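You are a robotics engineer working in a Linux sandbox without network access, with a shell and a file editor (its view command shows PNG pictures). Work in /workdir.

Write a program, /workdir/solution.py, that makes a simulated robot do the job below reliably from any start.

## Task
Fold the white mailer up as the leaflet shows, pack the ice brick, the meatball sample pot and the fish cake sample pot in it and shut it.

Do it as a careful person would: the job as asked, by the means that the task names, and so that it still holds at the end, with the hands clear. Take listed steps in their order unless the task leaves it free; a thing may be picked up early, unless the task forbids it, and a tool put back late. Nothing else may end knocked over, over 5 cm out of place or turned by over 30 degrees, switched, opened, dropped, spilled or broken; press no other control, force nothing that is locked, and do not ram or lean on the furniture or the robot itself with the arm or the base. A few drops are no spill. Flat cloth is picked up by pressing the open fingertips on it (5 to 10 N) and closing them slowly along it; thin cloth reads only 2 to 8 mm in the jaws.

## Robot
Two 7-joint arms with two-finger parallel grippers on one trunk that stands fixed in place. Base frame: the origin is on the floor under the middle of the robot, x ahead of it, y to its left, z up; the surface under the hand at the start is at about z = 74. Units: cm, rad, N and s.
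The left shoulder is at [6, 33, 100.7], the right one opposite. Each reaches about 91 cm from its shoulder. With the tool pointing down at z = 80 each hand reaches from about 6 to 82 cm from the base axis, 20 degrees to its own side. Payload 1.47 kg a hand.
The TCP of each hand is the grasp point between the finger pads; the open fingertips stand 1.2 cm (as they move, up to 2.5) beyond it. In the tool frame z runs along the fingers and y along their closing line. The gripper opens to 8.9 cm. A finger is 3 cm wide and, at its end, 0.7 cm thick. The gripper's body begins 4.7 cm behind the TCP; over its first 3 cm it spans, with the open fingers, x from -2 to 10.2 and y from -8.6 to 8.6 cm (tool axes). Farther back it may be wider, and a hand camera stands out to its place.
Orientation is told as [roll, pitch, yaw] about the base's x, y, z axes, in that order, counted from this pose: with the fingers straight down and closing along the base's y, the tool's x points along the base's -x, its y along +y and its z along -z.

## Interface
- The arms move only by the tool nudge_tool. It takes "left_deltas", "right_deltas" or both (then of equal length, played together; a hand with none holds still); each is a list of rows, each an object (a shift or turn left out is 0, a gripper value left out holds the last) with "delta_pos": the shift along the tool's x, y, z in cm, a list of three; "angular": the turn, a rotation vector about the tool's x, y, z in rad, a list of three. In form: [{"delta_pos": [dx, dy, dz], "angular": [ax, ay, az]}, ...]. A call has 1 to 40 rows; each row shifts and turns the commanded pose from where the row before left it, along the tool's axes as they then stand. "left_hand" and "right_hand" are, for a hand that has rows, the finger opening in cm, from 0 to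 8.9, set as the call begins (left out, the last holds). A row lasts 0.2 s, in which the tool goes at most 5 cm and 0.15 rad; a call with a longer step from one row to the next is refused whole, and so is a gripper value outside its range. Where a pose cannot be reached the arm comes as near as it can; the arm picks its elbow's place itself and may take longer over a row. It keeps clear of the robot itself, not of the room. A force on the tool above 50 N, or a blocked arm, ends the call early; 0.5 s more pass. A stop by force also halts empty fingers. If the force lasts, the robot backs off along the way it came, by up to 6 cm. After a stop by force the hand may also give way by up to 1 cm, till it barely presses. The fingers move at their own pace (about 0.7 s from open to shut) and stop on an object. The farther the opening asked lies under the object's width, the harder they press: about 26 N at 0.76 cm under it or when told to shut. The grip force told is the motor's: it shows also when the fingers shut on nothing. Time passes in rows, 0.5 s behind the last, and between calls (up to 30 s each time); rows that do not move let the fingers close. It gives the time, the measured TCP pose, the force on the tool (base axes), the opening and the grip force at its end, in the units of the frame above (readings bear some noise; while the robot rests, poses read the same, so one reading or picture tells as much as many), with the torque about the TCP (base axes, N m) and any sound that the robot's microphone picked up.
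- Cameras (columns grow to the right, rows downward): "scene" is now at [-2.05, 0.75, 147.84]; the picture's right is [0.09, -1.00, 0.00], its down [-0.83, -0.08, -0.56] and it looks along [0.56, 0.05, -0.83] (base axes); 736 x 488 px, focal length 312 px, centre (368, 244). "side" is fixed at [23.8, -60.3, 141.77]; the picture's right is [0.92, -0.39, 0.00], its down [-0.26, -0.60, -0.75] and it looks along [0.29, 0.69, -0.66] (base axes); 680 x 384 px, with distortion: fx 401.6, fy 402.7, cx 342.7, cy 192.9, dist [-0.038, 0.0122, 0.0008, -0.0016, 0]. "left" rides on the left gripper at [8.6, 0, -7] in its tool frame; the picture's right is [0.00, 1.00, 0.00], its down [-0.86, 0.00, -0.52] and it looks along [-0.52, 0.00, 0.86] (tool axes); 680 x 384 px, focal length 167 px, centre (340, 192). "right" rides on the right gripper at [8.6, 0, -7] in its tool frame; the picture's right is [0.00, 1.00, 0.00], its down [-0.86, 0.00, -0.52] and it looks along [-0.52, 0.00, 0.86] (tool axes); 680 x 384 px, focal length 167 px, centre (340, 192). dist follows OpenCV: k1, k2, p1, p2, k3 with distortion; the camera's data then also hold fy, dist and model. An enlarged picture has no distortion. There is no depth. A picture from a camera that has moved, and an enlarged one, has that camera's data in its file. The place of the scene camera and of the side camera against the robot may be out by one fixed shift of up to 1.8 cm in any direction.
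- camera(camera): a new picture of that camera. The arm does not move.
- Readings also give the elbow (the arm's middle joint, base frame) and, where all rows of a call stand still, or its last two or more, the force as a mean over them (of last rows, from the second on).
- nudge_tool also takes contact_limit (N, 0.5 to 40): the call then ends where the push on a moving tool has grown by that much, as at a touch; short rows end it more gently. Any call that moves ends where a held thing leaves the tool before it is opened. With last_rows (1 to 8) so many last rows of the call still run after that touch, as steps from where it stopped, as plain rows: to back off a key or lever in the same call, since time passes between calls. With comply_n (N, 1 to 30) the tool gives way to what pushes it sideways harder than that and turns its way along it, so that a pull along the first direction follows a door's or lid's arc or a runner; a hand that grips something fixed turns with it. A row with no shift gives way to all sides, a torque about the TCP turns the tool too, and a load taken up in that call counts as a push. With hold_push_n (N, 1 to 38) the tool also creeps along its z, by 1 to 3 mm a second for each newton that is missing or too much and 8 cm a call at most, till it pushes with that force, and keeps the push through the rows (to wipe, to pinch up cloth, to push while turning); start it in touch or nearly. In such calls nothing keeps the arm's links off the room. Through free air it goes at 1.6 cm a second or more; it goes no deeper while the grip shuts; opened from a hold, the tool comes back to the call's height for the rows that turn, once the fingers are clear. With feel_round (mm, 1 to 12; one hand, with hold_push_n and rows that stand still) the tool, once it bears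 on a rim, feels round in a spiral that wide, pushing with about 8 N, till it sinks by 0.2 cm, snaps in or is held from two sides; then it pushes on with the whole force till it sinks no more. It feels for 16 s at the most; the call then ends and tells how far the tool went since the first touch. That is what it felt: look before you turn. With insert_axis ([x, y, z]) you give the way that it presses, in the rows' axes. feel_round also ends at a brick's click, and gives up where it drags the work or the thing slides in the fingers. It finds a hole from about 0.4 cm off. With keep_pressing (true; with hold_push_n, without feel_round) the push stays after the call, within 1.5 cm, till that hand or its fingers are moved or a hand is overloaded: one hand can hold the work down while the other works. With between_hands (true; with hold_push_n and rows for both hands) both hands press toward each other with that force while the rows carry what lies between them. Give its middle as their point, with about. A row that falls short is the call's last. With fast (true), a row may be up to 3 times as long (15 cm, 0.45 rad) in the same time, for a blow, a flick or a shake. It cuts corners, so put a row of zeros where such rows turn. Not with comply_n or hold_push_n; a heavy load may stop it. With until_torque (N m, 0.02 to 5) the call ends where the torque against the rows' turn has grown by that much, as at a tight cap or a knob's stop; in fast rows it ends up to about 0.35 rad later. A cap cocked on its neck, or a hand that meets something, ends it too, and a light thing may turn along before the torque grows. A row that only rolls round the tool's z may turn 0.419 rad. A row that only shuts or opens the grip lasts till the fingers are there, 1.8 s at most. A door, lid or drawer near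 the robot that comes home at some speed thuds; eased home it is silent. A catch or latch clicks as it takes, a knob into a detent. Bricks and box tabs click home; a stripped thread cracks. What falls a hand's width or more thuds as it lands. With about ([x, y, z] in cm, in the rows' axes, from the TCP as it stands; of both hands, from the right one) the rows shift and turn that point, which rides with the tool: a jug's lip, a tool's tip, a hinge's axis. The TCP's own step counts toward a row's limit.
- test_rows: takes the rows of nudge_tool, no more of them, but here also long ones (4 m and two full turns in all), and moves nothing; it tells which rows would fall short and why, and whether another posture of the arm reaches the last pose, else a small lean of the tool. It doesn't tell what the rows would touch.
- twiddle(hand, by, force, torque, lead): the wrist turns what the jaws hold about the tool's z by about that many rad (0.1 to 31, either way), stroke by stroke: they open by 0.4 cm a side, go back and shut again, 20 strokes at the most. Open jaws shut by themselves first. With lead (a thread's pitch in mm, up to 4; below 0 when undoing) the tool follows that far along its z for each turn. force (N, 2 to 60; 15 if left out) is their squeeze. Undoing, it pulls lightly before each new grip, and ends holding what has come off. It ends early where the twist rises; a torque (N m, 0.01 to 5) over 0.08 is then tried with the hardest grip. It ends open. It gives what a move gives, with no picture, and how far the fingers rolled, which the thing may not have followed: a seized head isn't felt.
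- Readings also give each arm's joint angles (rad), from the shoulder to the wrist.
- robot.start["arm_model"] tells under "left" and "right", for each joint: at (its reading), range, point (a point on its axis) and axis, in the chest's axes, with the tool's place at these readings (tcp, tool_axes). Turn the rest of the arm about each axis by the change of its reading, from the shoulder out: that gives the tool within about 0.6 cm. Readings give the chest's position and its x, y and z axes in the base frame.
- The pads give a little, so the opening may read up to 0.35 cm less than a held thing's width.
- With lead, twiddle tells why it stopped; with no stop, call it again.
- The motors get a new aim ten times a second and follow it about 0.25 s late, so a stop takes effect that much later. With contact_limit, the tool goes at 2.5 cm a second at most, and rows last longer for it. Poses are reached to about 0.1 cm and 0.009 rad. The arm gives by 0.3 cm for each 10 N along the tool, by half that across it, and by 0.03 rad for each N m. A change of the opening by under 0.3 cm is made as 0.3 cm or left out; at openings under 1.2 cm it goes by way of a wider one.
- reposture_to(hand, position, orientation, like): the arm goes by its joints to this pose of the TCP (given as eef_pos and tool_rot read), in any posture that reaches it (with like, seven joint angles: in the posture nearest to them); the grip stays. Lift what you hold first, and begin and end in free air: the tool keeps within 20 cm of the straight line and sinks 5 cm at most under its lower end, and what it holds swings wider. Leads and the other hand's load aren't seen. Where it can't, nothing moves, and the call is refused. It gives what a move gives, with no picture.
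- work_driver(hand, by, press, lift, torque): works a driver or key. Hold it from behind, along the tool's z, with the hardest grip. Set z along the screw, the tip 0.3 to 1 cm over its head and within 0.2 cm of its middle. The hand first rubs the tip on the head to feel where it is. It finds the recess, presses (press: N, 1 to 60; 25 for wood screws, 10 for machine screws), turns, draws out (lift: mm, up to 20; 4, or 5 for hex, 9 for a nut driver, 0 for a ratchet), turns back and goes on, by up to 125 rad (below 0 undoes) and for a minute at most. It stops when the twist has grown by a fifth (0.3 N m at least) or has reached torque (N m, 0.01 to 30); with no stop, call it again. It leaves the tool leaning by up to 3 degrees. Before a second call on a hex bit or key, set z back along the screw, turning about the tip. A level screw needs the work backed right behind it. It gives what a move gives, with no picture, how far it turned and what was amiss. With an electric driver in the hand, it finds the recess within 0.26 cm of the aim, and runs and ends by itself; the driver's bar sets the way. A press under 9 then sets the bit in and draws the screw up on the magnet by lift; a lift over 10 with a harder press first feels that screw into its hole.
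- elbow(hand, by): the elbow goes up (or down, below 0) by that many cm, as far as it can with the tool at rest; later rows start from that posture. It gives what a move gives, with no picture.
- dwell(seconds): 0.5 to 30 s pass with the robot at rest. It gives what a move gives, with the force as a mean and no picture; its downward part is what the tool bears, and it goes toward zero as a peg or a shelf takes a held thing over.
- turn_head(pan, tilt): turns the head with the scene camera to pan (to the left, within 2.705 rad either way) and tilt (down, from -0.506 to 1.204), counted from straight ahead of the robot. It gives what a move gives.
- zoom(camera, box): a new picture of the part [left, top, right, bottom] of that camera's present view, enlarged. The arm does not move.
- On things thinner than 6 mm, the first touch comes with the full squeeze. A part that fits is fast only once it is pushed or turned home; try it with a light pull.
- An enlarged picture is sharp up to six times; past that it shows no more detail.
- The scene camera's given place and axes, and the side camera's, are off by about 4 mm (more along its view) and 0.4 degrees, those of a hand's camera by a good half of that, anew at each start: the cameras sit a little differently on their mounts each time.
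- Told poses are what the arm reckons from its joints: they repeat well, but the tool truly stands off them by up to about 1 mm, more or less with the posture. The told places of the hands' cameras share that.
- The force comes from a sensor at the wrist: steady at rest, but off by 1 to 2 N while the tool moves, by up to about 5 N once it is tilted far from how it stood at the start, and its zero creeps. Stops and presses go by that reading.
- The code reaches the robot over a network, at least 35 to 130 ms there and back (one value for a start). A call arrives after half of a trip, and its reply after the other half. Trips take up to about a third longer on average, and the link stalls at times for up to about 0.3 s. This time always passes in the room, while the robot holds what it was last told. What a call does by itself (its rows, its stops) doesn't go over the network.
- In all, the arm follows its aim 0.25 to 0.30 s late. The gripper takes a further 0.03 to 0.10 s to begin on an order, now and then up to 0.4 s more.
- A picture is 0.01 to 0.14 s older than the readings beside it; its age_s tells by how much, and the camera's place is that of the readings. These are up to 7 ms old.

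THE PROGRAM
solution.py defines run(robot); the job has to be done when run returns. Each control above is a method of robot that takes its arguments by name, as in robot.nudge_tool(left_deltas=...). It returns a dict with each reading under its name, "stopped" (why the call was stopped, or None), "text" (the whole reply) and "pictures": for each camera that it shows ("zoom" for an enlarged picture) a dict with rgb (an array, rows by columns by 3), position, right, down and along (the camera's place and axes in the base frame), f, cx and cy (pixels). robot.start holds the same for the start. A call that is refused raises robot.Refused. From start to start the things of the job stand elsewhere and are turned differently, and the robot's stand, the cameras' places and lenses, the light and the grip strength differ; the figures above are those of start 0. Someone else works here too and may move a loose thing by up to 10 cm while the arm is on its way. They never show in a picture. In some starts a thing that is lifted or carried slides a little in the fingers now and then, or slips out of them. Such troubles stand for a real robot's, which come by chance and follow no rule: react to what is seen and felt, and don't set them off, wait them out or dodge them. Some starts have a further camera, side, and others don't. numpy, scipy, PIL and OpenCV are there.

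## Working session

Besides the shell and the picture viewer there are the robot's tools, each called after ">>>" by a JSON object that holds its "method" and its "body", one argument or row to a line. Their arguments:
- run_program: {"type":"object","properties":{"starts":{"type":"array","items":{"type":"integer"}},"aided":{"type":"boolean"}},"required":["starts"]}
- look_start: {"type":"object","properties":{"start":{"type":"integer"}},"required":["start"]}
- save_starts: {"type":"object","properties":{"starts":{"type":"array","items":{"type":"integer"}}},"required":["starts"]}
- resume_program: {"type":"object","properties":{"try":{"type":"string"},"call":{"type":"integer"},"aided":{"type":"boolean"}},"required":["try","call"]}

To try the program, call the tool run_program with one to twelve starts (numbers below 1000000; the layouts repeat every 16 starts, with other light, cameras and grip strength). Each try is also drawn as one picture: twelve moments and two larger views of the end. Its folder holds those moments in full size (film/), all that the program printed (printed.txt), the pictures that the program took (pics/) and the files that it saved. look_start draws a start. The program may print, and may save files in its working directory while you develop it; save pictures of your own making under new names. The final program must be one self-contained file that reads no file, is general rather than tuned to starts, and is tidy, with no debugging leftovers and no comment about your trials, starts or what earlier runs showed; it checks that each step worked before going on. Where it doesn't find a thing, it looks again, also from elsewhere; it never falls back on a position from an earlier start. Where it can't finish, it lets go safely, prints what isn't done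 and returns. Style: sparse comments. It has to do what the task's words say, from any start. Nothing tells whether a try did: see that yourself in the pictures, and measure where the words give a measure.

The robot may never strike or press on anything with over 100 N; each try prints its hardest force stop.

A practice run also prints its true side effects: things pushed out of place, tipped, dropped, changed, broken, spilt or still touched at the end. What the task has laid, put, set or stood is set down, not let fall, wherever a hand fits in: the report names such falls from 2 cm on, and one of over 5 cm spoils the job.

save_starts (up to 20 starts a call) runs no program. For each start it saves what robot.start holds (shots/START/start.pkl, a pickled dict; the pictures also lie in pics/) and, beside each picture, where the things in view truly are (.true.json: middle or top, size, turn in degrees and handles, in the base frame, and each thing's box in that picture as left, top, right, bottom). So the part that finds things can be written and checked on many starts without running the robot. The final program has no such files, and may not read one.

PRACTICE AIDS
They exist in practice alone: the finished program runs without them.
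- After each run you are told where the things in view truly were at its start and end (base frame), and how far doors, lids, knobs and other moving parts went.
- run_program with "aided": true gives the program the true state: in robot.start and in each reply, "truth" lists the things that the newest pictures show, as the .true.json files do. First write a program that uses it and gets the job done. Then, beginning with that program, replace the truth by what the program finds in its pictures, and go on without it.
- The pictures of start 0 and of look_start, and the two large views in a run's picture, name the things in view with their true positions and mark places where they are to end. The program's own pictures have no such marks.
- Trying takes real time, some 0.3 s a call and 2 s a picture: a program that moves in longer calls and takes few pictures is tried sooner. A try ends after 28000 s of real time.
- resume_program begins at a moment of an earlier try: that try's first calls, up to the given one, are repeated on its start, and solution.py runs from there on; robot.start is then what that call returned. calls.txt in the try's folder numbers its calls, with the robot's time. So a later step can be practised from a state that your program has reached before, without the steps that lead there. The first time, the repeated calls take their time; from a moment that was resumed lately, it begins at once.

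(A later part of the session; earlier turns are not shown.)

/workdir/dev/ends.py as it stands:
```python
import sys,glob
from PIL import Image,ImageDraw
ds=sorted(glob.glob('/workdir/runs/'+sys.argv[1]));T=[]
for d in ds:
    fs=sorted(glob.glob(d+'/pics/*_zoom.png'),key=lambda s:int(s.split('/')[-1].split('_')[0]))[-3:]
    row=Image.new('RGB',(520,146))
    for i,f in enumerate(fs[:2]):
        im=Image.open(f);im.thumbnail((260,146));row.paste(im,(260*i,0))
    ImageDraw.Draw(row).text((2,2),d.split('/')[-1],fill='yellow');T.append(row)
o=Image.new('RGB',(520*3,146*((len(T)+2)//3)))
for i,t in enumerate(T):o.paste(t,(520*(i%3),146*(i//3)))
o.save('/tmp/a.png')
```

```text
truly, parts that move: white mailer front wall turns from 90 (shut) to 0 (open) degrees: 0 at the start, 0 to 130.4 on the way, 89 at the end; white mailer left front ear turns from 90 (shut) to 0 (open) degrees: -0 at the start, -0 to 156.8 on the way, 89.4 at the end; white mailer left inner wall turns from 90 (shut) to 0 (open) degrees: -0 at the start, -0 to 108.8 on the way, 91 at the end; white mailer right front ear turns from 90 (shut) to 0 (open) degrees: -0 at the start, -0.2 to 155.6 on the way, 89.4 at the end; white mailer left wall top turns from 90 (shut) to 0 (open) degrees: -0 at the start, -0 to 99.2 on the way, 88.2 at the end; white mailer left outer wall turns from 90 (shut) to 0 (open) degrees: -0 at the start, -0 to 90.6 on the way, 89.5 at the end; white mailer left back ear turns from 90 (shut) to 0 (open) degrees: 0 at the start, -25.3 to 158.4 on the way, 89.4 at the end; white mailer left lid wing turns from 90 (shut) to 0 (open) degrees: 0 at the start, -0.3 to 159 on the way, 94.5 at the end
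The mailer is folded, packed and shut.

start 3043: the program ran to its end; ended at 890 s after 505 calls; force stops 0; side effects: none; picture: runs/092_start3043/film.png
truly, at the start (base frame, cm): white mailer middle [38.8, -4.6, 74.1], turned -67.0 degrees; ice brick middle [39.5, -27.9, 75.0], turned -95.0 degrees; white mailer inside top [39.2, -4.5, 74.3], turned -67.0 degrees; meatball sample pot middle [60.1, 22.6, 75.1], turned -88.0 degrees; fish cake sample pot middle [47.7, 18.6, 75.1], turned -61.0 degrees; white mailer right outer wall middle [43.6, -15.7, 74.1], turned to -0.0 degrees (shut 90.0, open 0.0); white mailer right wall top middle [44.7, -18.4, 74.1], turned to -0.0 degrees (shut 90.0, open 0.0); white mailer right inner wall middle [45.9, -21.1, 74.1], turned to 0.0 degrees (shut 90.0, open 0.0); white mailer right back ear middle [50.3, -11.9, 74.1], turned to 0.0 degrees (shut 90.0, open 0.0); white mailer right front ear middle [36.2, -18.0, 74.1], turned to -0.0 degrees (shut 90.0, open 0.0); white mailer back wall middle [46.0, -1.5, 74.1], turned to -0.0 degrees (shut 90.0, open 0.0); white mailer front wall middle [31.7, -7.7, 74.1], turned to 0.0 degrees (shut 90.0, open 0.0); white mailer right lid wing middle [57.1, -7.8, 74.1], turned to 0.0 degrees (shut 90.0, open 0.0); white mailer left back ear middle [41.4, 8.7, 74.1], turned to 0.0 degrees (shut 90.0, open 0.0); white mailer left lid wing middle [49.1, 10.8, 74.1], turned to 0.0 degrees (shut 90.0, open 0.0); white mailer left inner wall middle [31.8, 11.8, 74.1], turned to -0.0 degrees (shut 90.0, open 0.0)
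truly, at the end (base frame, cm): white mailer middle [46.0, -0.1, 74.1], turned 89.0 degrees; ice brick middle [45.3, -4.3, 75.3], turned -90.0 degrees; white mailer inside top [45.6, -0.1, 74.3], turned 89.0 degrees; meatball sample pot middle [43.4, 1.7, 75.4], turned -119.0 degrees; fish cake sample pot middle [47.3, 4.1, 75.4], turned -62.0 degrees; white mailer left wall top middle [45.8, -9.2, 79.5], turned to 90.3 degrees (shut 90.0, open 0.0); white mailer right wall top middle [46.1, 8.9, 79.5], turned to 88.0 degrees (shut 90.0, open 0.0); white mailer left back ear middle [43.0, -9.1, 76.6], turned to 89.4 degrees (shut 90.0, open 0.0); white mailer left outer wall middle [45.8, -9.5, 76.8], turned to 89.5 degrees (shut 90.0, open 0.0); white mailer right back ear middle [43.2, 8.9, 76.6], turned to 89.4 degrees (shut 90.0, open 0.0); white mailer right outer wall middle [46.1, 9.2, 76.8], turned to 89.5 degrees (shut 90.0, open 0.0); white mailer left inner wall middle [45.9, -8.8, 76.9], turned to 88.9 degrees (shut 90.0, open 0.0); white mailer left lid wing middle [45.8, -8.1, 77.3], turned to 96.8 degrees (shut 90.0, open 0.0); white mailer right inner wall middle [46.1, 8.5, 76.9], turned to 91.2 degrees (shut 90.0, open 0.0); white mailer right lid wing middle [46.0, 8.1, 77.3], turned to 89.3 degrees (shut 90.0, open 0.0); white mailer left front ear middle [48.8, -9.2, 76.7], turned to 89.4 degrees (shut 90.0, open 0.0)
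truly, parts that move: white mailer right outer wall turns from 90 (shut) to 0 (open) degrees: -0 at the start, -0 to 90.6 on the way, 89.5 at the end; white mailer right wall top turns from 90 (shut) to 0 (open) degrees: -0 at the start, -0 to 99.3 on the way, 88 at the end; white mailer right inner wall turns from 90 (shut) to 0 (open) degrees: 0 at the start, 0 to 109.9 on the way, 91.2 at the end; white mailer right back ear turns from 90 (shut) to 0 (open) degrees: 0 at the start, -24 to 156.7 on the way, 89.4 at the end; white mailer right front ear turns from 90 (shut) to 0 (open) degrees: -0 at the start, -0.3 to 156.3 on the way, 89.4 at the end; white mailer back wall turns from 90 (shut) to 0 (open) degrees: -0 at the start, -0 to 146.4 on the way, 91.4 at the end; white mailer front wall turns from 90 (shut) to 0 (open) degrees: 0 at the start, 0 to 132.5 on the way, 89 at the end; white mailer right lid wing turns from 90 (shut) to 0 (open) degrees: 0 at the start, 0 to 154.2 on the way, 89.3 at the end
The mailer is folded, packed and shut.
```

```bash
cd /workdir && python3 dev/ends.py '092*'; python3 dev/cnt.py '092*'; ls runs/092_start3039 runs/092_start3039/film; cat dev/cnt.py
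```

```text
092_start3032 {'reposture_to': 18, 'camera': 8, 'zoom': 98, 'nudge_tool': 342, 'calib': 6, 'fold': 9}
092_start3033 {'reposture_to': 18, 'camera': 10, 'zoom': 99, 'nudge_tool': 359, 'calib': 6, 'fold': 9}
092_start3034 {'reposture_to': 18, 'camera': 9, 'zoom': 98, 'nudge_tool': 359, 'calib': 6, 'fold': 9}
092_start3035 {'reposture_to': 16, 'camera': 11, 'zoom': 97, 'nudge_tool': 358, 'calib': 6, 'fold': 9}
092_start3036 {'reposture_to': 16, 'camera': 11, 'zoom': 97, 'nudge_tool': 364, 'calib': 6, 'fold': 9}
092_start3037 {'reposture_to': 16, 'camera': 11, 'zoom': 97, 'nudge_tool': 366, 'calib': 6, 'fold': 9}
092_start3038 {'reposture_to': 18, 'camera': 9, 'zoom': 98, 'nudge_tool': 356, 'calib': 6, 'fold': 9}
092_start3039 {'reposture_to': 18, 'camera': 13, 'zoom': 98, 'nudge_tool': 379, 'calib': 6, 'fold': 9}
092_start3040 {'reposture_to': 18, 'camera': 8, 'zoom': 98, 'nudge_tool': 346, 'calib': 6, 'fold': 9}
092_start3041 {'reposture_to': 18, 'camera': 11, 'zoom': 98, 'nudge_tool': 367, 'calib': 6, 'fold': 9}
092_start3042 {'reposture_to': 18, 'camera': 11, 'zoom': 98, 'nudge_tool': 365, 'calib': 6, 'fold': 9}
092_start3043 {'reposture_to': 18, 'camera': 12, 'zoom': 98, 'nudge_tool': 362, 'calib': 6, 'fold': 9}
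runs/092_start3039:
calls.txt
film
film.png
pics
printed.txt
solution.py

runs/092_start3039/film:
00_0s.png
01_32s.png
02_56s.png
03_99s.png
04_144s.png
05_206s.png
06_261s.png
07_366s.png
08_520s.png
09_679s.png
10_754s.png
11_875s.png
import sys,glob,collections
for d in sorted(glob.glob('/workdir/runs/'+sys.argv[1])):
    L=[l.split() for l in open(d+'/calls.txt')];t=0;c=collections.Counter();s=''
    for l in L:
        if len(l)<4: continue
        k=l[3];now=float(l[1])
        if k=='dwell': k='fold' if now-t>5 else 'calib'
        c[k]+=1;t=now
    print(d[14:],{k:v for k,v in c.items()})
```

View /tmp/a.png

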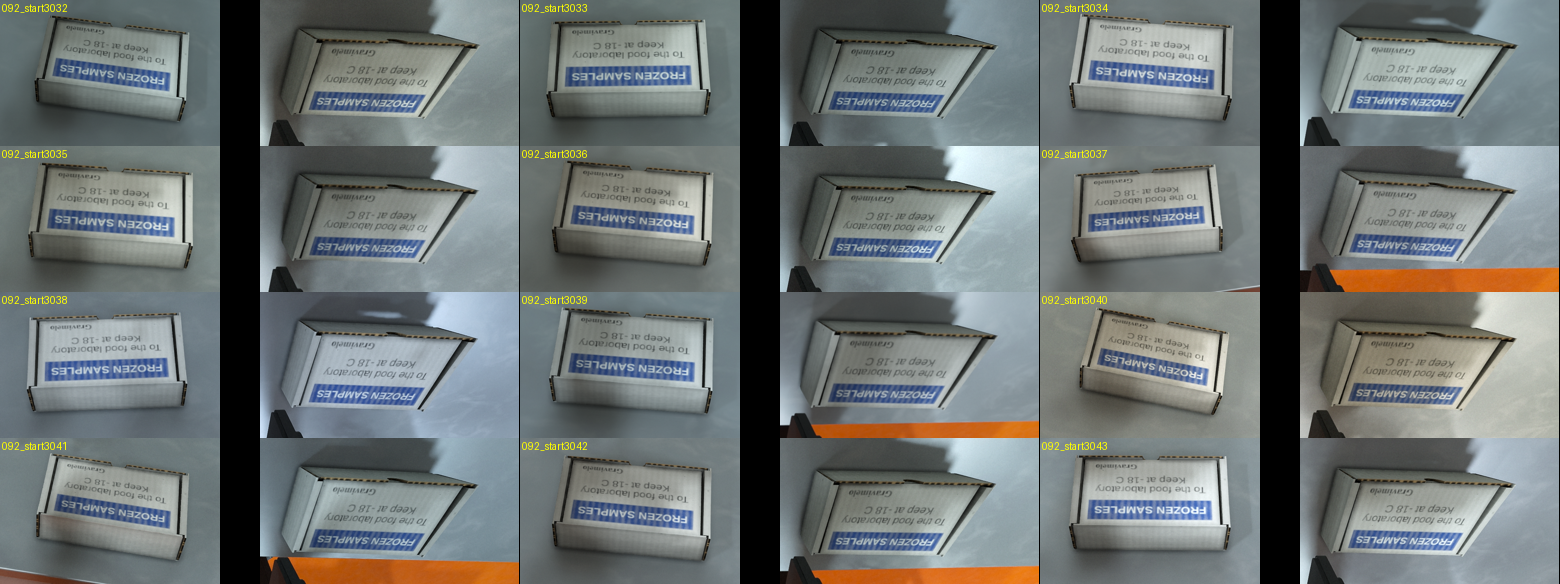

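>>> {"method": "run_program", "body": {
  "starts": [3030,5012,5013,5014,5015,5016,5017,5018,5019,5020,5021,5022]
}}

```text
start 3030: the program ran to its end; ended at 893 s after 499 calls; force stops 0; side effects: none; picture: runs/093_start3030/film.png
truly, at the start (base frame, cm): white mailer middle [51.9, 0.0, 74.1], turned 31.0 degrees; ice brick middle [56.1, -29.4, 75.0], turned -104.0 degrees; white mailer inside top [51.7, 0.3, 74.3], turned 31.0 degrees; meatball sample pot middle [57.2, 32.9, 75.1], turned 94.0 degrees; fish cake sample pot middle [60.9, 25.2, 75.1], turned 167.0 degrees; white mailer tuck flap middle [40.1, 19.4, 74.1], turned to -0.0 degrees (shut 90.0, open 0.0); white mailer lid middle [43.9, 13.2, 74.1], turned to -0.0 degrees (shut 90.0, open 0.0); white mailer right lid wing middle [52.5, 18.5, 74.1], turned to 0.0 degrees (shut 90.0, open 0.0); white mailer left front ear middle [46.3, -12.4, 74.1], turned to -0.0 degrees (shut 90.0, open 0.0); white mailer left lid wing middle [35.2, 7.9, 74.1], turned to 0.0 degrees (shut 90.0, open 0.0); white mailer left wall top middle [39.1, -7.8, 74.1], turned to -0.0 degrees (shut 90.0, open 0.0); white mailer left inner wall middle [36.7, -9.4, 74.1], turned to -0.0 degrees (shut 90.0, open 0.0); white mailer left outer wall middle [41.7, -6.3, 74.1], turned to -0.0 degrees (shut 90.0, open 0.0); white mailer back wall middle [47.8, 6.6, 74.1], turned to -0.0 degrees (shut 90.0, open 0.0); white mailer right back ear middle [57.5, 12.4, 74.1], turned to 0.0 degrees (shut 90.0, open 0.0); white mailer front wall middle [56.0, -6.7, 74.1], turned to 0.0 degrees (shut 90.0, open 0.0)
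truly, at the end (base frame, cm): white mailer middle [46.6, 0.0, 74.1], turned 91.0 degrees; ice brick middle [46.4, -4.3, 75.3], turned -88.0 degrees; white mailer inside top [46.2, 0.0, 74.3], turned 91.0 degrees; meatball sample pot middle [44.2, 1.7, 75.4], turned 155.0 degrees; fish cake sample pot middle [48.0, 4.1, 75.4], turned 170.0 degrees; white mailer right wall top middle [46.5, 9.0, 79.5], turned to 88.1 degrees (shut 90.0, open 0.0); white mailer left wall top middle [46.8, -9.0, 79.4], turned to 93.1 degrees (shut 90.0, open 0.0); white mailer left back ear middle [43.9, -9.1, 76.6], turned to 89.4 degrees (shut 90.0, open 0.0); white mailer right back ear middle [43.6, 9.0, 76.6], turned to 89.4 degrees (shut 90.0, open 0.0); white mailer right outer wall middle [46.4, 9.4, 76.8], turned to 89.5 degrees (shut 90.0, open 0.0); white mailer left outer wall middle [46.8, -9.3, 76.8], turned to 89.5 degrees (shut 90.0, open 0.0); white mailer right inner wall middle [46.5, 8.7, 76.9], turned to 91.1 degrees (shut 90.0, open 0.0); white mailer right lid wing middle [46.4, 8.1, 77.3], turned to 93.0 degrees (shut 90.0, open 0.0); white mailer left inner wall middle [46.8, -8.6, 76.8], turned to 86.1 degrees (shut 90.0, open 0.0); white mailer left lid wing middle [46.7, -8.0, 77.3], turned to 94.8 degrees (shut 90.0, open 0.0); white mailer right front ear middle [49.4, 9.1, 76.7], turned to 89.4 degrees (shut 90.0, open 0.0)
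truly, parts that move: white mailer tuck flap turns from 90 (shut) to 0 (open) degrees: -0 at the start, -0 to 124.1 on the way, 88.3 at the end; white mailer lid turns from 90 (shut) to 0 (open) degrees: -0 at the start, -0.8 to 91.2 on the way, 91.2 at the end; white mailer right lid wing turns from 90 (shut) to 0 (open) degrees: 0 at the start, 0 to 156.4 on the way, 93 at the end; white mailer left front ear turns from 90 (shut) to 0 (open) degrees: -0 at the start, -0 to 157.5 on the way, 89.4 at the end; white mailer left lid wing turns from 90 (shut) to 0 (open) degrees: 0 at the start, -0.3 to 159.4 on the way, 94.8 at the end; white mailer left wall top turns from 90 (shut) to 0 (open) degrees: -0 at the start, -0 to 99 on the way, 93.1 at the end; white mailer left inner wall turns from 90 (shut) to 0 (open) degrees: -0 at the start, -0 to 108.2 on the way, 86.1 at the end; white mailer left outer wall turns from 90 (shut) to 0 (open) degrees: -0 at the start, -0 to 90.5 on the way, 89.5 at the end
The mailer is folded, packed and shut.

start 5012: the program ran to its end; ended at 851 s after 496 calls; force stops 0; side effects: none; picture: runs/093_start5012/film.png
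truly, at the start (base frame, cm): white mailer middle [61.9, -8.2, 74.1], turned 18.0 degrees; ice brick middle [64.0, -40.8, 75.0], turned -60.0 degrees; white mailer inside top [61.7, -7.8, 74.3], turned 18.0 degrees; meatball sample pot middle [71.8, 21.1, 75.1], turned -156.0 degrees; fish cake sample pot middle [54.9, 36.0, 75.1], turned -102.0 degrees; white mailer tuck flap middle [54.8, 13.4, 74.1], turned to -0.0 degrees (shut 90.0, open 0.0); white mailer left lid wing middle [47.4, 3.4, 74.1], turned to 0.0 degrees (shut 90.0, open 0.0); white mailer lid middle [57.1, 6.5, 74.1], turned to -0.0 degrees (shut 90.0, open 0.0); white mailer left inner wall middle [44.9, -13.8, 74.1], turned to -0.0 degrees (shut 90.0, open 0.0); white mailer left wall top middle [47.6, -12.9, 74.1], turned to -0.0 degrees (shut 90.0, open 0.0); white mailer left outer wall middle [50.5, -12.0, 74.1], turned to -0.0 degrees (shut 90.0, open 0.0); white mailer left front ear middle [53.6, -19.0, 74.1], turned to -0.0 degrees (shut 90.0, open 0.0); white mailer left back ear middle [48.8, -4.4, 74.1], turned to 0.0 degrees (shut 90.0, open 0.0); white mailer back wall middle [59.4, -0.8, 74.1], turned to -0.0 degrees (shut 90.0, open 0.0); white mailer right lid wing middle [66.7, 9.7, 74.1], turned to 0.0 degrees (shut 90.0, open 0.0); white mailer front wall middle [64.3, -15.6, 74.1], turned to 0.0 degrees (shut 90.0, open 0.0)
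truly, at the end (base frame, cm): white mailer middle [53.8, 0.4, 74.1], turned 86.0 degrees; ice brick middle [53.2, -4.1, 75.3], turned -94.0 degrees; white mailer inside top [53.4, 0.5, 74.3], turned 86.0 degrees; meatball sample pot middle [51.4, 2.5, 75.4], turned -129.0 degrees; fish cake sample pot middle [55.5, 4.6, 75.4], turned -106.0 degrees; white mailer right wall top middle [54.4, 9.4, 79.5], turned to 90.3 degrees (shut 90.0, open 0.0); white mailer left wall top middle [53.1, -8.6, 79.5], turned to 89.5 degrees (shut 90.0, open 0.0); white mailer right back ear middle [51.6, 9.6, 76.6], turned to 89.4 degrees (shut 90.0, open 0.0); white mailer left back ear middle [50.3, -8.3, 76.6], turned to 89.4 degrees (shut 90.0, open 0.0); white mailer right outer wall middle [54.4, 9.8, 76.8], turned to 89.5 degrees (shut 90.0, open 0.0); white mailer left outer wall middle [53.1, -8.9, 76.8], turned to 89.5 degrees (shut 90.0, open 0.0); white mailer right inner wall middle [54.4, 9.1, 76.9], turned to 89.0 degrees (shut 90.0, open 0.0); white mailer right lid wing middle [54.3, 8.5, 77.3], turned to 93.8 degrees (shut 90.0, open 0.0); white mailer left inner wall middle [53.2, -8.2, 76.9], turned to 89.7 degrees (shut 90.0, open 0.0); white mailer left lid wing middle [53.2, -7.5, 77.3], turned to 97.6 degrees (shut 90.0, open 0.0); white mailer left front ear middle [56.1, -8.8, 76.7], turned to 89.4 degrees (shut 90.0, open 0.0)
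truly, parts that move: white mailer tuck flap turns from 90 (shut) to 0 (open) degrees: -0 at the start, -0 to 128.7 on the way, 88.3 at the end; white mailer left lid wing turns from 90 (shut) to 0 (open) degrees: 0 at the start, -0.7 to 164.2 on the way, 97.6 at the end; white mailer lid turns from 90 (shut) to 0 (open) degrees: -0 at the start, -0.4 to 91.2 on the way, 91.2 at the end; white mailer left inner wall turns from 90 (shut) to 0 (open) degrees: -0 at the start, -0 to 108.4 on the way, 89.7 at the end; white mailer left wall top turns from 90 (shut) to 0 (open) degrees: -0 at the start, -0 to 99 on the way, 89.5 at the end; white mailer left outer wall turns from 90 (shut) to 0 (open) degrees: -0 at the start, -0 to 90.5 on the way, 89.5 at the end; white mailer left front ear turns from 90 (shut) to 0 (open) degrees: -0 at the start, -0 to 154.3 on the way, 89.4 at the end; white mailer left back ear turns from 90 (shut) to 0 (open) degrees: 0 at the start, -22.3 to 157 on the way, 89.4 at the end
The mailer is folded, packed and shut.

start 5013: the program ran to its end; ended at 900 s after 503 calls; force stops 0; side effects: none; picture: runs/093_start5013/film.png
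truly, at the start (base frame, cm): white mailer middle [43.1, 8.5, 74.1], turned -108.0 degrees; ice brick middle [53.6, -20.0, 75.0], turned -176.0 degrees; white mailer inside top [43.5, 8.4, 74.3], turned -108.0 degrees; meatball sample pot middle [46.5, 38.8, 75.1], turned 41.0 degrees; fish cake sample pot middle [62.6, 31.3, 75.1], turned -63.0 degrees; white mailer right back ear middle [47.0, -4.5, 74.1], turned to 0.0 degrees (shut 90.0, open 0.0); white mailer right wall top middle [38.6, -5.7, 74.1], turned to -0.0 degrees (shut 90.0, open 0.0); white mailer right outer wall middle [39.5, -2.9, 74.1], turned to -0.0 degrees (shut 90.0, open 0.0); white mailer right inner wall middle [37.7, -8.5, 74.1], turned to 0.0 degrees (shut 90.0, open 0.0); white mailer right lid wing middle [54.8, -5.8, 74.1], turned to 0.0 degrees (shut 90.0, open 0.0); white mailer back wall middle [50.6, 6.2, 74.1], turned to -0.0 degrees (shut 90.0, open 0.0); white mailer right front ear middle [32.4, 0.2, 74.1], turned to -0.0 degrees (shut 90.0, open 0.0); white mailer lid middle [57.8, 3.8, 74.1], turned to -0.0 degrees (shut 90.0, open 0.0); white mailer front wall middle [35.7, 10.9, 74.1], turned to 0.0 degrees (shut 90.0, open 0.0); white mailer tuck flap middle [64.8, 1.6, 74.1], turned to -0.0 degrees (shut 90.0, open 0.0); white mailer left back ear middle [53.8, 16.9, 74.1], turned to 0.0 degrees (shut 90.0, open 0.0)
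truly, at the end (base frame, cm): white mailer middle [46.3, 0.0, 74.1], turned 88.0 degrees; ice brick middle [45.6, -4.4, 75.3], turned -91.0 degrees; white mailer inside top [45.9, 0.0, 74.3], turned 88.0 degrees; meatball sample pot middle [44.0, 1.8, 75.4], turned 41.0 degrees; fish cake sample pot middle [48.1, 4.1, 75.4], turned -65.0 degrees; white mailer left wall top middle [46.0, -9.0, 79.5], turned to 87.7 degrees (shut 90.0, open 0.0); white mailer right wall top middle [46.6, 9.0, 79.5], turned to 88.3 degrees (shut 90.0, open 0.0); white mailer right back ear middle [43.8, 9.1, 76.6], turned to 89.4 degrees (shut 90.0, open 0.0); white mailer left outer wall middle [46.0, -9.3, 76.8], turned to 89.5 degrees (shut 90.0, open 0.0); white mailer left back ear middle [43.1, -8.9, 76.6], turned to 89.4 degrees (shut 90.0, open 0.0); white mailer right outer wall middle [46.7, 9.4, 76.8], turned to 89.5 degrees (shut 90.0, open 0.0); white mailer left inner wall middle [46.0, -8.6, 76.9], turned to 91.5 degrees (shut 90.0, open 0.0); white mailer right lid wing middle [46.6, 8.3, 77.4], turned to 88.8 degrees (shut 90.0, open 0.0); white mailer left lid wing middle [46.0, -8.0, 77.4], turned to 94.3 degrees (shut 90.0, open 0.0); white mailer right inner wall middle [46.6, 8.7, 76.9], turned to 90.9 degrees (shut 90.0, open 0.0); white mailer left front ear middle [49.0, -9.1, 76.7], turned to 89.4 degrees (shut 90.0, open 0.0)
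truly, parts that move: white mailer right back ear turns from 90 (shut) to 0 (open) degrees: 0 at the start, -25.3 to 156.4 on the way, 89.4 at the end; white mailer right wall top turns from 90 (shut) to 0 (open) degrees: -0 at the start, -0 to 99.4 on the way, 88.3 at the end; white mailer right outer wall turns from 90 (shut) to 0 (open) degrees: -0 at the start, -0 to 90.5 on the way, 89.5 at the end; white mailer right inner wall turns from 90 (shut) to 0 (open) degrees: 0 at the start, 0 to 108.6 on the way, 90.9 at the end; white mailer right lid wing turns from 90 (shut) to 0 (open) degrees: 0 at the start, 0 to 153.1 on the way, 88.8 at the end; white mailer back wall turns from 90 (shut) to 0 (open) degrees: -0 at the start, -0.1 to 146.9 on the way, 91.4 at the end; white mailer right front ear turns from 90 (shut) to 0 (open) degrees: -0 at the start, -0 to 158 on the way, 89.4 at the end; white mailer lid turns from 90 (shut) to 0 (open) degrees: -0 at the start, -0.4 to 90.5 on the way, 90.5 at the end
The mailer is folded, packed and shut.

start 5014: the program ran to its end; ended at 872 s after 502 calls; force stops 0; side effects: none; picture: runs/093_start5014/film.png
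truly, at the start (base frame, cm): white mailer middle [51.9, 0.0, 74.1], turned 31.0 degrees; ice brick middle [56.1, -29.4, 75.0], turned -104.0 degrees; white mailer inside top [51.7, 0.3, 74.3], turned 31.0 degrees; meatball sample pot middle [57.2, 32.8, 75.1], turned 94.0 degrees; fish cake sample pot middle [60.9, 25.2, 75.1], turned 167.0 degrees; white mailer left front ear middle [46.3, -12.4, 74.1], turned to -0.0 degrees (shut 90.0, open 0.0); white mailer left wall top middle [39.1, -7.9, 74.1], turned to -0.0 degrees (shut 90.0, open 0.0); white mailer left outer wall middle [41.7, -6.3, 74.1], turned to -0.0 degrees (shut 90.0, open 0.0); white mailer left inner wall middle [36.7, -9.4, 74.1], turned to -0.0 degrees (shut 90.0, open 0.0); white mailer right lid wing middle [52.5, 18.5, 74.1], turned to 0.0 degrees (shut 90.0, open 0.0); white mailer tuck flap middle [40.1, 19.3, 74.1], turned to -0.0 degrees (shut 90.0, open 0.0); white mailer lid middle [43.9, 13.1, 74.1], turned to -0.0 degrees (shut 90.0, open 0.0); white mailer front wall middle [56.0, -6.7, 74.1], turned to 0.0 degrees (shut 90.0, open 0.0); white mailer left back ear middle [38.4, 0.6, 74.1], turned to 0.0 degrees (shut 90.0, open 0.0); white mailer right back ear middle [57.5, 12.3, 74.1], turned to 0.0 degrees (shut 90.0, open 0.0); white mailer back wall middle [47.8, 6.6, 74.1], turned to -0.0 degrees (shut 90.0, open 0.0)
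truly, at the end (base frame, cm): white mailer middle [46.8, -0.2, 74.1], turned 87.0 degrees; ice brick middle [45.9, -4.4, 75.3], turned -93.0 degrees; white mailer inside top [46.4, -0.2, 74.3], turned 87.0 degrees; meatball sample pot middle [44.2, 1.9, 75.4], turned 160.0 degrees; fish cake sample pot middle [48.4, 3.9, 75.4], turned 165.0 degrees; white mailer left wall top middle [46.2, -9.2, 79.5], turned to 87.4 degrees (shut 90.0, open 0.0); white mailer right wall top middle [47.3, 8.8, 79.5], turned to 88.8 degrees (shut 90.0, open 0.0); white mailer left outer wall middle [46.2, -9.5, 76.8], turned to 89.5 degrees (shut 90.0, open 0.0); white mailer left back ear middle [43.4, -9.0, 76.6], turned to 89.4 degrees (shut 90.0, open 0.0); white mailer right back ear middle [44.4, 9.0, 76.6], turned to 89.4 degrees (shut 90.0, open 0.0); white mailer right outer wall middle [47.3, 9.1, 76.8], turned to 89.5 degrees (shut 90.0, open 0.0); white mailer left inner wall middle [46.2, -8.8, 76.9], turned to 91.8 degrees (shut 90.0, open 0.0); white mailer left lid wing middle [46.2, -8.3, 77.3], turned to 92.2 degrees (shut 90.0, open 0.0); white mailer right inner wall middle [47.3, 8.4, 76.9], turned to 90.4 degrees (shut 90.0, open 0.0); white mailer left front ear middle [49.2, -9.4, 76.7], turned to 89.4 degrees (shut 90.0, open 0.0); white mailer right lid wing middle [47.2, 7.9, 77.3], turned to 91.8 degrees (shut 90.0, open 0.0)
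truly, parts that move: white mailer left front ear turns from 90 (shut) to 0 (open) degrees: -0 at the start, -0 to 153.6 on the way, 89.4 at the end; white mailer left wall top turns from 90 (shut) to 0 (open) degrees: -0 at the start, -0 to 99.3 on the way, 87.4 at the end; white mailer left outer wall turns from 90 (shut) to 0 (open) degrees: -0 at the start, -0 to 90.5 on the way, 89.5 at the end; white mailer left inner wall turns from 90 (shut) to 0 (open) degrees: -0 at the start, -0 to 108.7 on the way, 91.8 at the end; white mailer right lid wing turns from 90 (shut) to 0 (open) degrees: 0 at the start, 0 to 155 on the way, 91.8 at the end; white mailer tuck flap turns from 90 (shut) to 0 (open) degrees: -0 at the start, -0 to 126.9 on the way, 88.8 at the end; white mailer lid turns from 90 (shut) to 0 (open) degrees: -0 at the start, -0.6 to 90.8 on the way, 90.8 at the end; white mailer front wall turns from 90 (shut) to 0 (open) degrees: 0 at the start, 0 to 130.9 on the way, 89 at the end
The meatball sample pot slipped out of the fingers.
The mailer is folded, packed and shut.

start 5015: the program ran to its end; ended at 876 s after 500 calls; force stops 0; side effects: none; picture: runs/093_start5015/film.png
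truly, at the start (base frame, cm): white mailer middle [55.6, 3.2, 74.1], turned -132.0 degrees; ice brick middle [56.5, -18.6, 75.0], turned 49.0 degrees; white mailer inside top [55.9, 2.9, 74.3], turned -132.0 degrees; meatball sample pot middle [38.1, 22.9, 75.1], turned -151.0 degrees; fish cake sample pot middle [46.5, 21.5, 75.1], turned -110.0 degrees; white mailer right back ear middle [53.8, -10.3, 74.1], turned to 0.0 degrees (shut 90.0, open 0.0); white mailer right outer wall middle [47.6, -5.7, 74.1], turned to -0.0 degrees (shut 90.0, open 0.0); white mailer right wall top middle [45.5, -7.9, 74.1], turned to -0.0 degrees (shut 90.0, open 0.0); white mailer right inner wall middle [43.6, -10.1, 74.1], turned to 0.0 degrees (shut 90.0, open 0.0); white mailer right lid wing middle [60.3, -14.7, 74.1], turned to 0.0 degrees (shut 90.0, open 0.0); white mailer right front ear middle [42.4, 0.0, 74.1], turned to -0.0 degrees (shut 90.0, open 0.0); white mailer back wall middle [61.4, -2.0, 74.1], turned to -0.0 degrees (shut 90.0, open 0.0); white mailer lid middle [67.1, -7.2, 74.1], turned to -0.0 degrees (shut 90.0, open 0.0); white mailer front wall middle [49.8, 8.4, 74.1], turned to 0.0 degrees (shut 90.0, open 0.0); white mailer left front ear middle [57.4, 16.7, 74.1], turned to -0.0 degrees (shut 90.0, open 0.0); white mailer tuck flap middle [72.5, -12.0, 74.1], turned to -0.0 degrees (shut 90.0, open 0.0)
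truly, at the end (base frame, cm): white mailer middle [45.9, 0.0, 74.1], turned 91.0 degrees; ice brick middle [45.4, -4.2, 75.3], turned 92.0 degrees; white mailer inside top [45.5, 0.0, 74.3], turned 91.0 degrees; meatball sample pot middle [43.4, 1.9, 75.4], turned -151.0 degrees; fish cake sample pot middle [47.3, 4.2, 75.4], turned -110.0 degrees; white mailer right wall top middle [45.8, 9.0, 79.5], turned to 88.2 degrees (shut 90.0, open 0.0); white mailer left wall top middle [46.0, -9.0, 79.5], turned to 89.4 degrees (shut 90.0, open 0.0); white mailer left back ear middle [43.1, -9.1, 76.6], turned to 89.4 degrees (shut 90.0, open 0.0); white mailer right back ear middle [43.0, 9.0, 76.6], turned to 89.4 degrees (shut 90.0, open 0.0); white mailer right outer wall middle [45.8, 9.3, 76.8], turned to 89.5 degrees (shut 90.0, open 0.0); white mailer left outer wall middle [46.0, -9.4, 76.8], turned to 89.5 degrees (shut 90.0, open 0.0); white mailer right inner wall middle [45.8, 8.6, 76.9], turned to 91.0 degrees (shut 90.0, open 0.0); white mailer left inner wall middle [46.0, -8.7, 76.9], turned to 89.8 degrees (shut 90.0, open 0.0); white mailer right lid wing middle [45.8, 8.0, 77.3], turned to 94.1 degrees (shut 90.0, open 0.0); white mailer left lid wing middle [45.9, -8.0, 77.3], turned to 96.9 degrees (shut 90.0, open 0.0); white mailer right front ear middle [48.8, 9.0, 76.7], turned to 89.4 degrees (shut 90.0, open 0.0)
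truly, parts that move: white mailer right back ear turns from 90 (shut) to 0 (open) degrees: 0 at the start, -24 to 159.3 on the way, 89.4 at the end; white mailer right outer wall turns from 90 (shut) to 0 (open) degrees: -0 at the start, -0 to 90.5 on the way, 89.5 at the end; white mailer right wall top turns from 90 (shut) to 0 (open) degrees: -0 at the start, -0 to 99.2 on the way, 88.2 at the end; white mailer right inner wall turns from 90 (shut) to 0 (open) degrees: 0 at the start, 0 to 108.2 on the way, 91 at the end; white mailer right lid wing turns from 90 (shut) to 0 (open) degrees: 0 at the start, 0 to 158.3 on the way, 94.1 at the end; white mailer right front ear turns from 90 (shut) to 0 (open) degrees: -0 at the start, -0 to 156.1 on the way, 89.4 at the end; white mailer back wall turns from 90 (shut) to 0 (open) degrees: -0 at the start, -0 to 146.5 on the way, 91.4 at the end; white mailer lid turns from 90 (shut) to 0 (open) degrees: -0 at the start, -0.4 to 91.2 on the way, 91.2 at the end
The mailer is folded, packed and shut.

start 5016: the program ran to its end; ended at 1413 s after 858 calls; force stops 0; side effects: none; picture: runs/093_start5016/film.png
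truly, at the start (base frame, cm): white mailer middle [51.5, 2.0, 74.1], turned 57.0 degrees; ice brick middle [62.5, -19.9, 75.0], turned -37.0 degrees; white mailer inside top [51.1, 2.2, 74.3], turned 57.0 degrees; meatball sample pot middle [67.3, 25.5, 75.1], turned 176.0 degrees; fish cake sample pot middle [41.1, 28.0, 75.1], turned 156.0 degrees; white mailer left wall top middle [43.4, -10.7, 74.1], turned to -0.0 degrees (shut 90.0, open 0.0); white mailer left inner wall middle [41.9, -13.1, 74.1], turned to 0.0 degrees (shut 90.0, open 0.0); white mailer left outer wall middle [45.0, -8.2, 74.1], turned to -0.0 degrees (shut 90.0, open 0.0); white mailer left front ear middle [51.9, -11.6, 74.1], turned to -0.0 degrees (shut 90.0, open 0.0); white mailer left back ear middle [39.0, -3.4, 74.1], turned to 0.0 degrees (shut 90.0, open 0.0); white mailer right lid wing middle [43.8, 18.8, 74.1], turned to 0.0 degrees (shut 90.0, open 0.0); white mailer right back ear middle [51.0, 15.5, 74.1], turned to 0.0 degrees (shut 90.0, open 0.0); white mailer right inner wall middle [61.1, 17.0, 74.1], turned to 0.0 degrees (shut 90.0, open 0.0); white mailer right wall top middle [59.5, 14.6, 74.1], turned to -0.0 degrees (shut 90.0, open 0.0); white mailer front wall middle [58.0, -2.2, 74.1], turned to 0.0 degrees (shut 90.0, open 0.0); white mailer right outer wall middle [57.9, 12.1, 74.1], turned to -0.0 degrees (shut 90.0, open 0.0)
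truly, at the end (base frame, cm): white mailer middle [51.2, 0.3, 74.1], turned 95.0 degrees; ice brick middle [51.2, -4.4, 75.3], turned -84.0 degrees; white mailer inside top [50.8, 0.3, 74.3], turned 95.0 degrees; meatball sample pot middle [48.4, 1.8, 75.4], turned -148.0 degrees; fish cake sample pot middle [52.0, 4.6, 75.4], turned 162.0 degrees; white mailer right lid wing middle [50.6, 8.5, 80.9], turned to 90.7 degrees (shut 90.0, open 0.0); white mailer right wall top middle [50.4, 9.3, 79.5], turned to 86.9 degrees (shut 90.0, open 0.0); white mailer left lid wing middle [52.1, -7.8, 81.0], turned to 93.1 degrees (shut 90.0, open 0.0); white mailer left wall top middle [52.0, -8.7, 79.5], turned to 90.4 degrees (shut 90.0, open 0.0); white mailer right back ear middle [47.6, 9.0, 76.6], turned to 89.4 degrees (shut 90.0, open 0.0); white mailer right outer wall middle [50.4, 9.6, 76.8], turned to 89.5 degrees (shut 90.0, open 0.0); white mailer left back ear middle [49.2, -8.9, 76.6], turned to 89.4 degrees (shut 90.0, open 0.0); white mailer right inner wall middle [50.4, 8.9, 76.9], turned to 92.3 degrees (shut 90.0, open 0.0); white mailer left outer wall middle [52.1, -9.0, 76.8], turned to 89.5 degrees (shut 90.0, open 0.0); white mailer right front ear middle [53.3, 9.5, 76.6], turned to 89.4 degrees (shut 90.0, open 0.0); white mailer left inner wall middle [52.0, -8.3, 76.9], turned to 88.9 degrees (shut 90.0, open 0.0)
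truly, parts that move: white mailer left wall top turns from 90 (shut) to 0 (open) degrees: -0 at the start, -0 to 99.2 on the way, 90.4 at the end; white mailer left inner wall turns from 90 (shut) to 0 (open) degrees: 0 at the start, 0 to 108.9 on the way, 88.9 at the end; white mailer left outer wall turns from 90 (shut) to 0 (open) degrees: -0 at the start, -0 to 90.5 on the way, 89.5 at the end; white mailer left front ear turns from 90 (shut) to 0 (open) degrees: -0 at the start, -0 to 159.4 on the way, 89.5 at the end; white mailer left back ear turns from 90 (shut) to 0 (open) degrees: 0 at the start, -25.7 to 152 on the way, 89.4 at the end; white mailer right lid wing turns from 90 (shut) to 0 (open) degrees: 0 at the start, 0 to 154.5 on the way, 90.7 at the end; white mailer right back ear turns from 90 (shut) to 0 (open) degrees: 0 at the start, -25.7 to 157.1 on the way, 89.4 at the end; white mailer right inner wall turns from 90 (shut) to 0 (open) degrees: 0 at the start, 0 to 107.3 on the way, 92.3 at the end
Trying to shut the lid: the lid does not stay shut.
Trying to shut the lid: the lid does not stay shut.
Trying to shut the lid: the lid does not stay shut.
Trying to shut the lid: the lid does not stay shut.
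Not done: shut the lid.

start 5017: the program ran to its end; ended at 873 s after 503 calls; force stops 0; side effects: none; picture: runs/093_start5017/film.png
truly, at the start (base frame, cm): white mailer middle [45.7, -10.3, 74.1], turned 106.0 degrees; ice brick middle [35.5, -33.3, 75.0], turned 116.0 degrees; white mailer inside top [45.3, -10.4, 74.3], turned 106.0 degrees; meatball sample pot middle [50.5, 14.8, 75.1], turned -77.0 degrees; fish cake sample pot middle [35.1, 17.3, 75.1], turned -105.0 degrees; white mailer left inner wall middle [50.5, -27.6, 74.1], turned to -0.0 degrees (shut 90.0, open 0.0); white mailer left wall top middle [49.7, -24.8, 74.1], turned to -0.0 degrees (shut 90.0, open 0.0); white mailer right inner wall middle [40.9, 6.9, 74.1], turned to 0.0 degrees (shut 90.0, open 0.0); white mailer left outer wall middle [48.9, -21.9, 74.1], turned to -0.0 degrees (shut 90.0, open 0.0); white mailer left back ear middle [41.3, -23.2, 74.1], turned to 0.0 degrees (shut 90.0, open 0.0); white mailer right wall top middle [41.7, 4.1, 74.1], turned to -0.0 degrees (shut 90.0, open 0.0); white mailer right outer wall middle [42.5, 1.2, 74.1], turned to -0.0 degrees (shut 90.0, open 0.0); white mailer left lid wing middle [33.5, -24.2, 74.1], turned to 0.0 degrees (shut 90.0, open 0.0); white mailer right front ear middle [50.1, 2.5, 74.1], turned to -0.0 degrees (shut 90.0, open 0.0); white mailer left front ear middle [56.1, -19.1, 74.1], turned to -0.0 degrees (shut 90.0, open 0.0); white mailer right back ear middle [35.3, -1.6, 74.1], turned to 0.0 degrees (shut 90.0, open 0.0)
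truly, at the end (base frame, cm): white mailer middle [45.2, 0.0, 74.1], turned 88.0 degrees; ice brick middle [44.6, -4.2, 75.3], turned 89.0 degrees; white mailer inside top [44.8, 0.0, 74.3], turned 88.0 degrees; meatball sample pot middle [42.7, 2.0, 75.4], turned -109.0 degrees; fish cake sample pot middle [46.7, 4.1, 75.4], turned -106.0 degrees; white mailer left wall top middle [45.0, -9.0, 79.5], turned to 89.4 degrees (shut 90.0, open 0.0); white mailer right wall top middle [45.5, 9.0, 79.5], turned to 89.9 degrees (shut 90.0, open 0.0); white mailer right back ear middle [42.6, 9.1, 76.6], turned to 89.4 degrees (shut 90.0, open 0.0); white mailer left outer wall middle [45.0, -9.3, 76.8], turned to 89.5 degrees (shut 90.0, open 0.0); white mailer right outer wall middle [45.5, 9.4, 76.8], turned to 89.5 degrees (shut 90.0, open 0.0); white mailer left back ear middle [42.1, -8.9, 76.6], turned to 89.4 degrees (shut 90.0, open 0.0); white mailer left inner wall middle [45.0, -8.6, 76.9], turned to 89.8 degrees (shut 90.0, open 0.0); white mailer right inner wall middle [45.5, 8.7, 76.9], turned to 89.3 degrees (shut 90.0, open 0.0); white mailer right lid wing middle [45.4, 8.1, 77.3], turned to 95.0 degrees (shut 90.0, open 0.0); white mailer left lid wing middle [45.0, -7.9, 77.3], turned to 98.5 degrees (shut 90.0, open 0.0); white mailer left front ear middle [47.9, -9.1, 76.7], turned to 89.4 degrees (shut 90.0, open 0.0)
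truly, parts that move: white mailer left inner wall turns from 90 (shut) to 0 (open) degrees: -0 at the start, -0 to 108.7 on the way, 89.8 at the end; white mailer left wall top turns from 90 (shut) to 0 (open) degrees: -0 at the start, -0 to 99.1 on the way, 89.4 at the end; white mailer right inner wall turns from 90 (shut) to 0 (open) degrees: 0 at the start, 0 to 108.8 on the way, 89.3 at the end; white mailer left outer wall turns from 90 (shut) to 0 (open) degrees: -0 at the start, -0 to 90.5 on the way, 89.5 at the end; white mailer left back ear turns from 90 (shut) to 0 (open) degrees: 0 at the start, -27.8 to 159.2 on the way, 89.4 at the end; white mailer right wall top turns from 90 (shut) to 0 (open) degrees: -0 at the start, -0 to 99.3 on the way, 89.9 at the end; white mailer right outer wall turns from 90 (shut) to 0 (open) degrees: -0 at the start, -0 to 90.5 on the way, 89.5 at the end; white mailer left lid wing turns from 90 (shut) to 0 (open) degrees: 0 at the start, -0.7 to 165.6 on the way, 98.5 at the end
The mailer is folded, packed and shut.

start 5018: the program ran to its end; ended at 880 s after 515 calls; force stops 0; side effects: none; picture: runs/093_start5018/film.png
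truly, at the start (base frame, cm): white mailer middle [40.2, -2.8, 74.1], turned -133.0 degrees; ice brick middle [35.3, -23.4, 75.0], turned -9.0 degrees; white mailer inside top [40.5, -3.1, 74.3], turned -133.0 degrees; meatball sample pot middle [44.2, 28.1, 75.1], turned 123.0 degrees; fish cake sample pot middle [36.1, 31.9, 75.1], turned 161.0 degrees; white mailer left inner wall middle [52.5, 10.2, 74.1], turned to -0.0 degrees (shut 90.0, open 0.0); white mailer left front ear middle [42.3, 10.6, 74.1], turned to -0.0 degrees (shut 90.0, open 0.0); white mailer left wall top middle [50.5, 8.1, 74.1], turned to -0.0 degrees (shut 90.0, open 0.0); white mailer left outer wall middle [48.4, 5.9, 74.1], turned to -0.0 degrees (shut 90.0, open 0.0); white mailer left back ear middle [53.5, 0.1, 74.1], turned to 0.0 degrees (shut 90.0, open 0.0); white mailer right outer wall middle [32.0, -11.6, 74.1], turned to -0.0 degrees (shut 90.0, open 0.0); white mailer right back ear middle [38.2, -16.3, 74.1], turned to 0.0 degrees (shut 90.0, open 0.0); white mailer right wall top middle [30.0, -13.8, 74.1], turned to -0.0 degrees (shut 90.0, open 0.0); white mailer back wall middle [45.9, -8.2, 74.1], turned to -0.0 degrees (shut 90.0, open 0.0); white mailer front wall middle [34.6, 2.5, 74.1], turned to 0.0 degrees (shut 90.0, open 0.0); white mailer right inner wall middle [28.0, -15.9, 74.1], turned to -0.0 degrees (shut 90.0, open 0.0)
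truly, at the end (base frame, cm): white mailer middle [45.7, 0.1, 74.1], turned 87.0 degrees; ice brick middle [44.9, -4.0, 75.3], turned -93.0 degrees; white mailer inside top [45.3, 0.1, 74.3], turned 87.0 degrees; meatball sample pot middle [43.4, 2.2, 75.4], turned 119.0 degrees; fish cake sample pot middle [47.5, 4.2, 75.4], turned 157.0 degrees; white mailer left wall top middle [45.2, -8.9, 79.5], turned to 88.5 degrees (shut 90.0, open 0.0); white mailer right wall top middle [46.2, 9.1, 79.5], turned to 88.0 degrees (shut 90.0, open 0.0); white mailer right back ear middle [43.3, 9.2, 76.6], turned to 89.4 degrees (shut 90.0, open 0.0); white mailer left outer wall middle [45.2, -9.3, 76.8], turned to 89.5 degrees (shut 90.0, open 0.0); white mailer right outer wall middle [46.2, 9.4, 76.8], turned to 89.5 degrees (shut 90.0, open 0.0); white mailer left back ear middle [42.3, -8.8, 76.6], turned to 89.4 degrees (shut 90.0, open 0.0); white mailer left inner wall middle [45.2, -8.6, 76.9], turned to 90.7 degrees (shut 90.0, open 0.0); white mailer right inner wall middle [46.1, 8.7, 76.9], turned to 91.3 degrees (shut 90.0, open 0.0); white mailer left lid wing middle [45.2, -7.9, 77.3], turned to 94.9 degrees (shut 90.0, open 0.0); white mailer right lid wing middle [46.1, 8.1, 77.3], turned to 94.2 degrees (shut 90.0, open 0.0); white mailer left front ear middle [48.1, -9.1, 76.7], turned to 89.4 degrees (shut 90.0, open 0.0)
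truly, parts that move: white mailer left inner wall turns from 90 (shut) to 0 (open) degrees: -0 at the start, -0 to 108.2 on the way, 90.7 at the end; white mailer left front ear turns from 90 (shut) to 0 (open) degrees: -0 at the start, -0.3 to 151.4 on the way, 89.4 at the end; white mailer left wall top turns from 90 (shut) to 0 (open) degrees: -0 at the start, -0 to 99.1 on the way, 88.5 at the end; white mailer left outer wall turns from 90 (shut) to 0 (open) degrees: -0 at the start, -0 to 90.5 on the way, 89.5 at the end; white mailer left back ear turns from 90 (shut) to 0 (open) degrees: 0 at the start, -25.8 to 155.5 on the way, 89.4 at the end; white mailer right outer wall turns from 90 (shut) to 0 (open) degrees: -0 at the start, -0 to 90.5 on the way, 89.5 at the end; white mailer right back ear turns from 90 (shut) to 0 (open) degrees: 0 at the start, -25.8 to 156.1 on the way, 89.4 at the end; white mailer right wall top turns from 90 (shut) to 0 (open) degrees: -0 at the start, -0 to 99.4 on the way, 88 at the end
The mailer is folded, packed and shut.

start 5019: the program ran to its end; ended at 867 s after 499 calls; force stops 0; side effects: none; picture: runs/093_start5019/film.png
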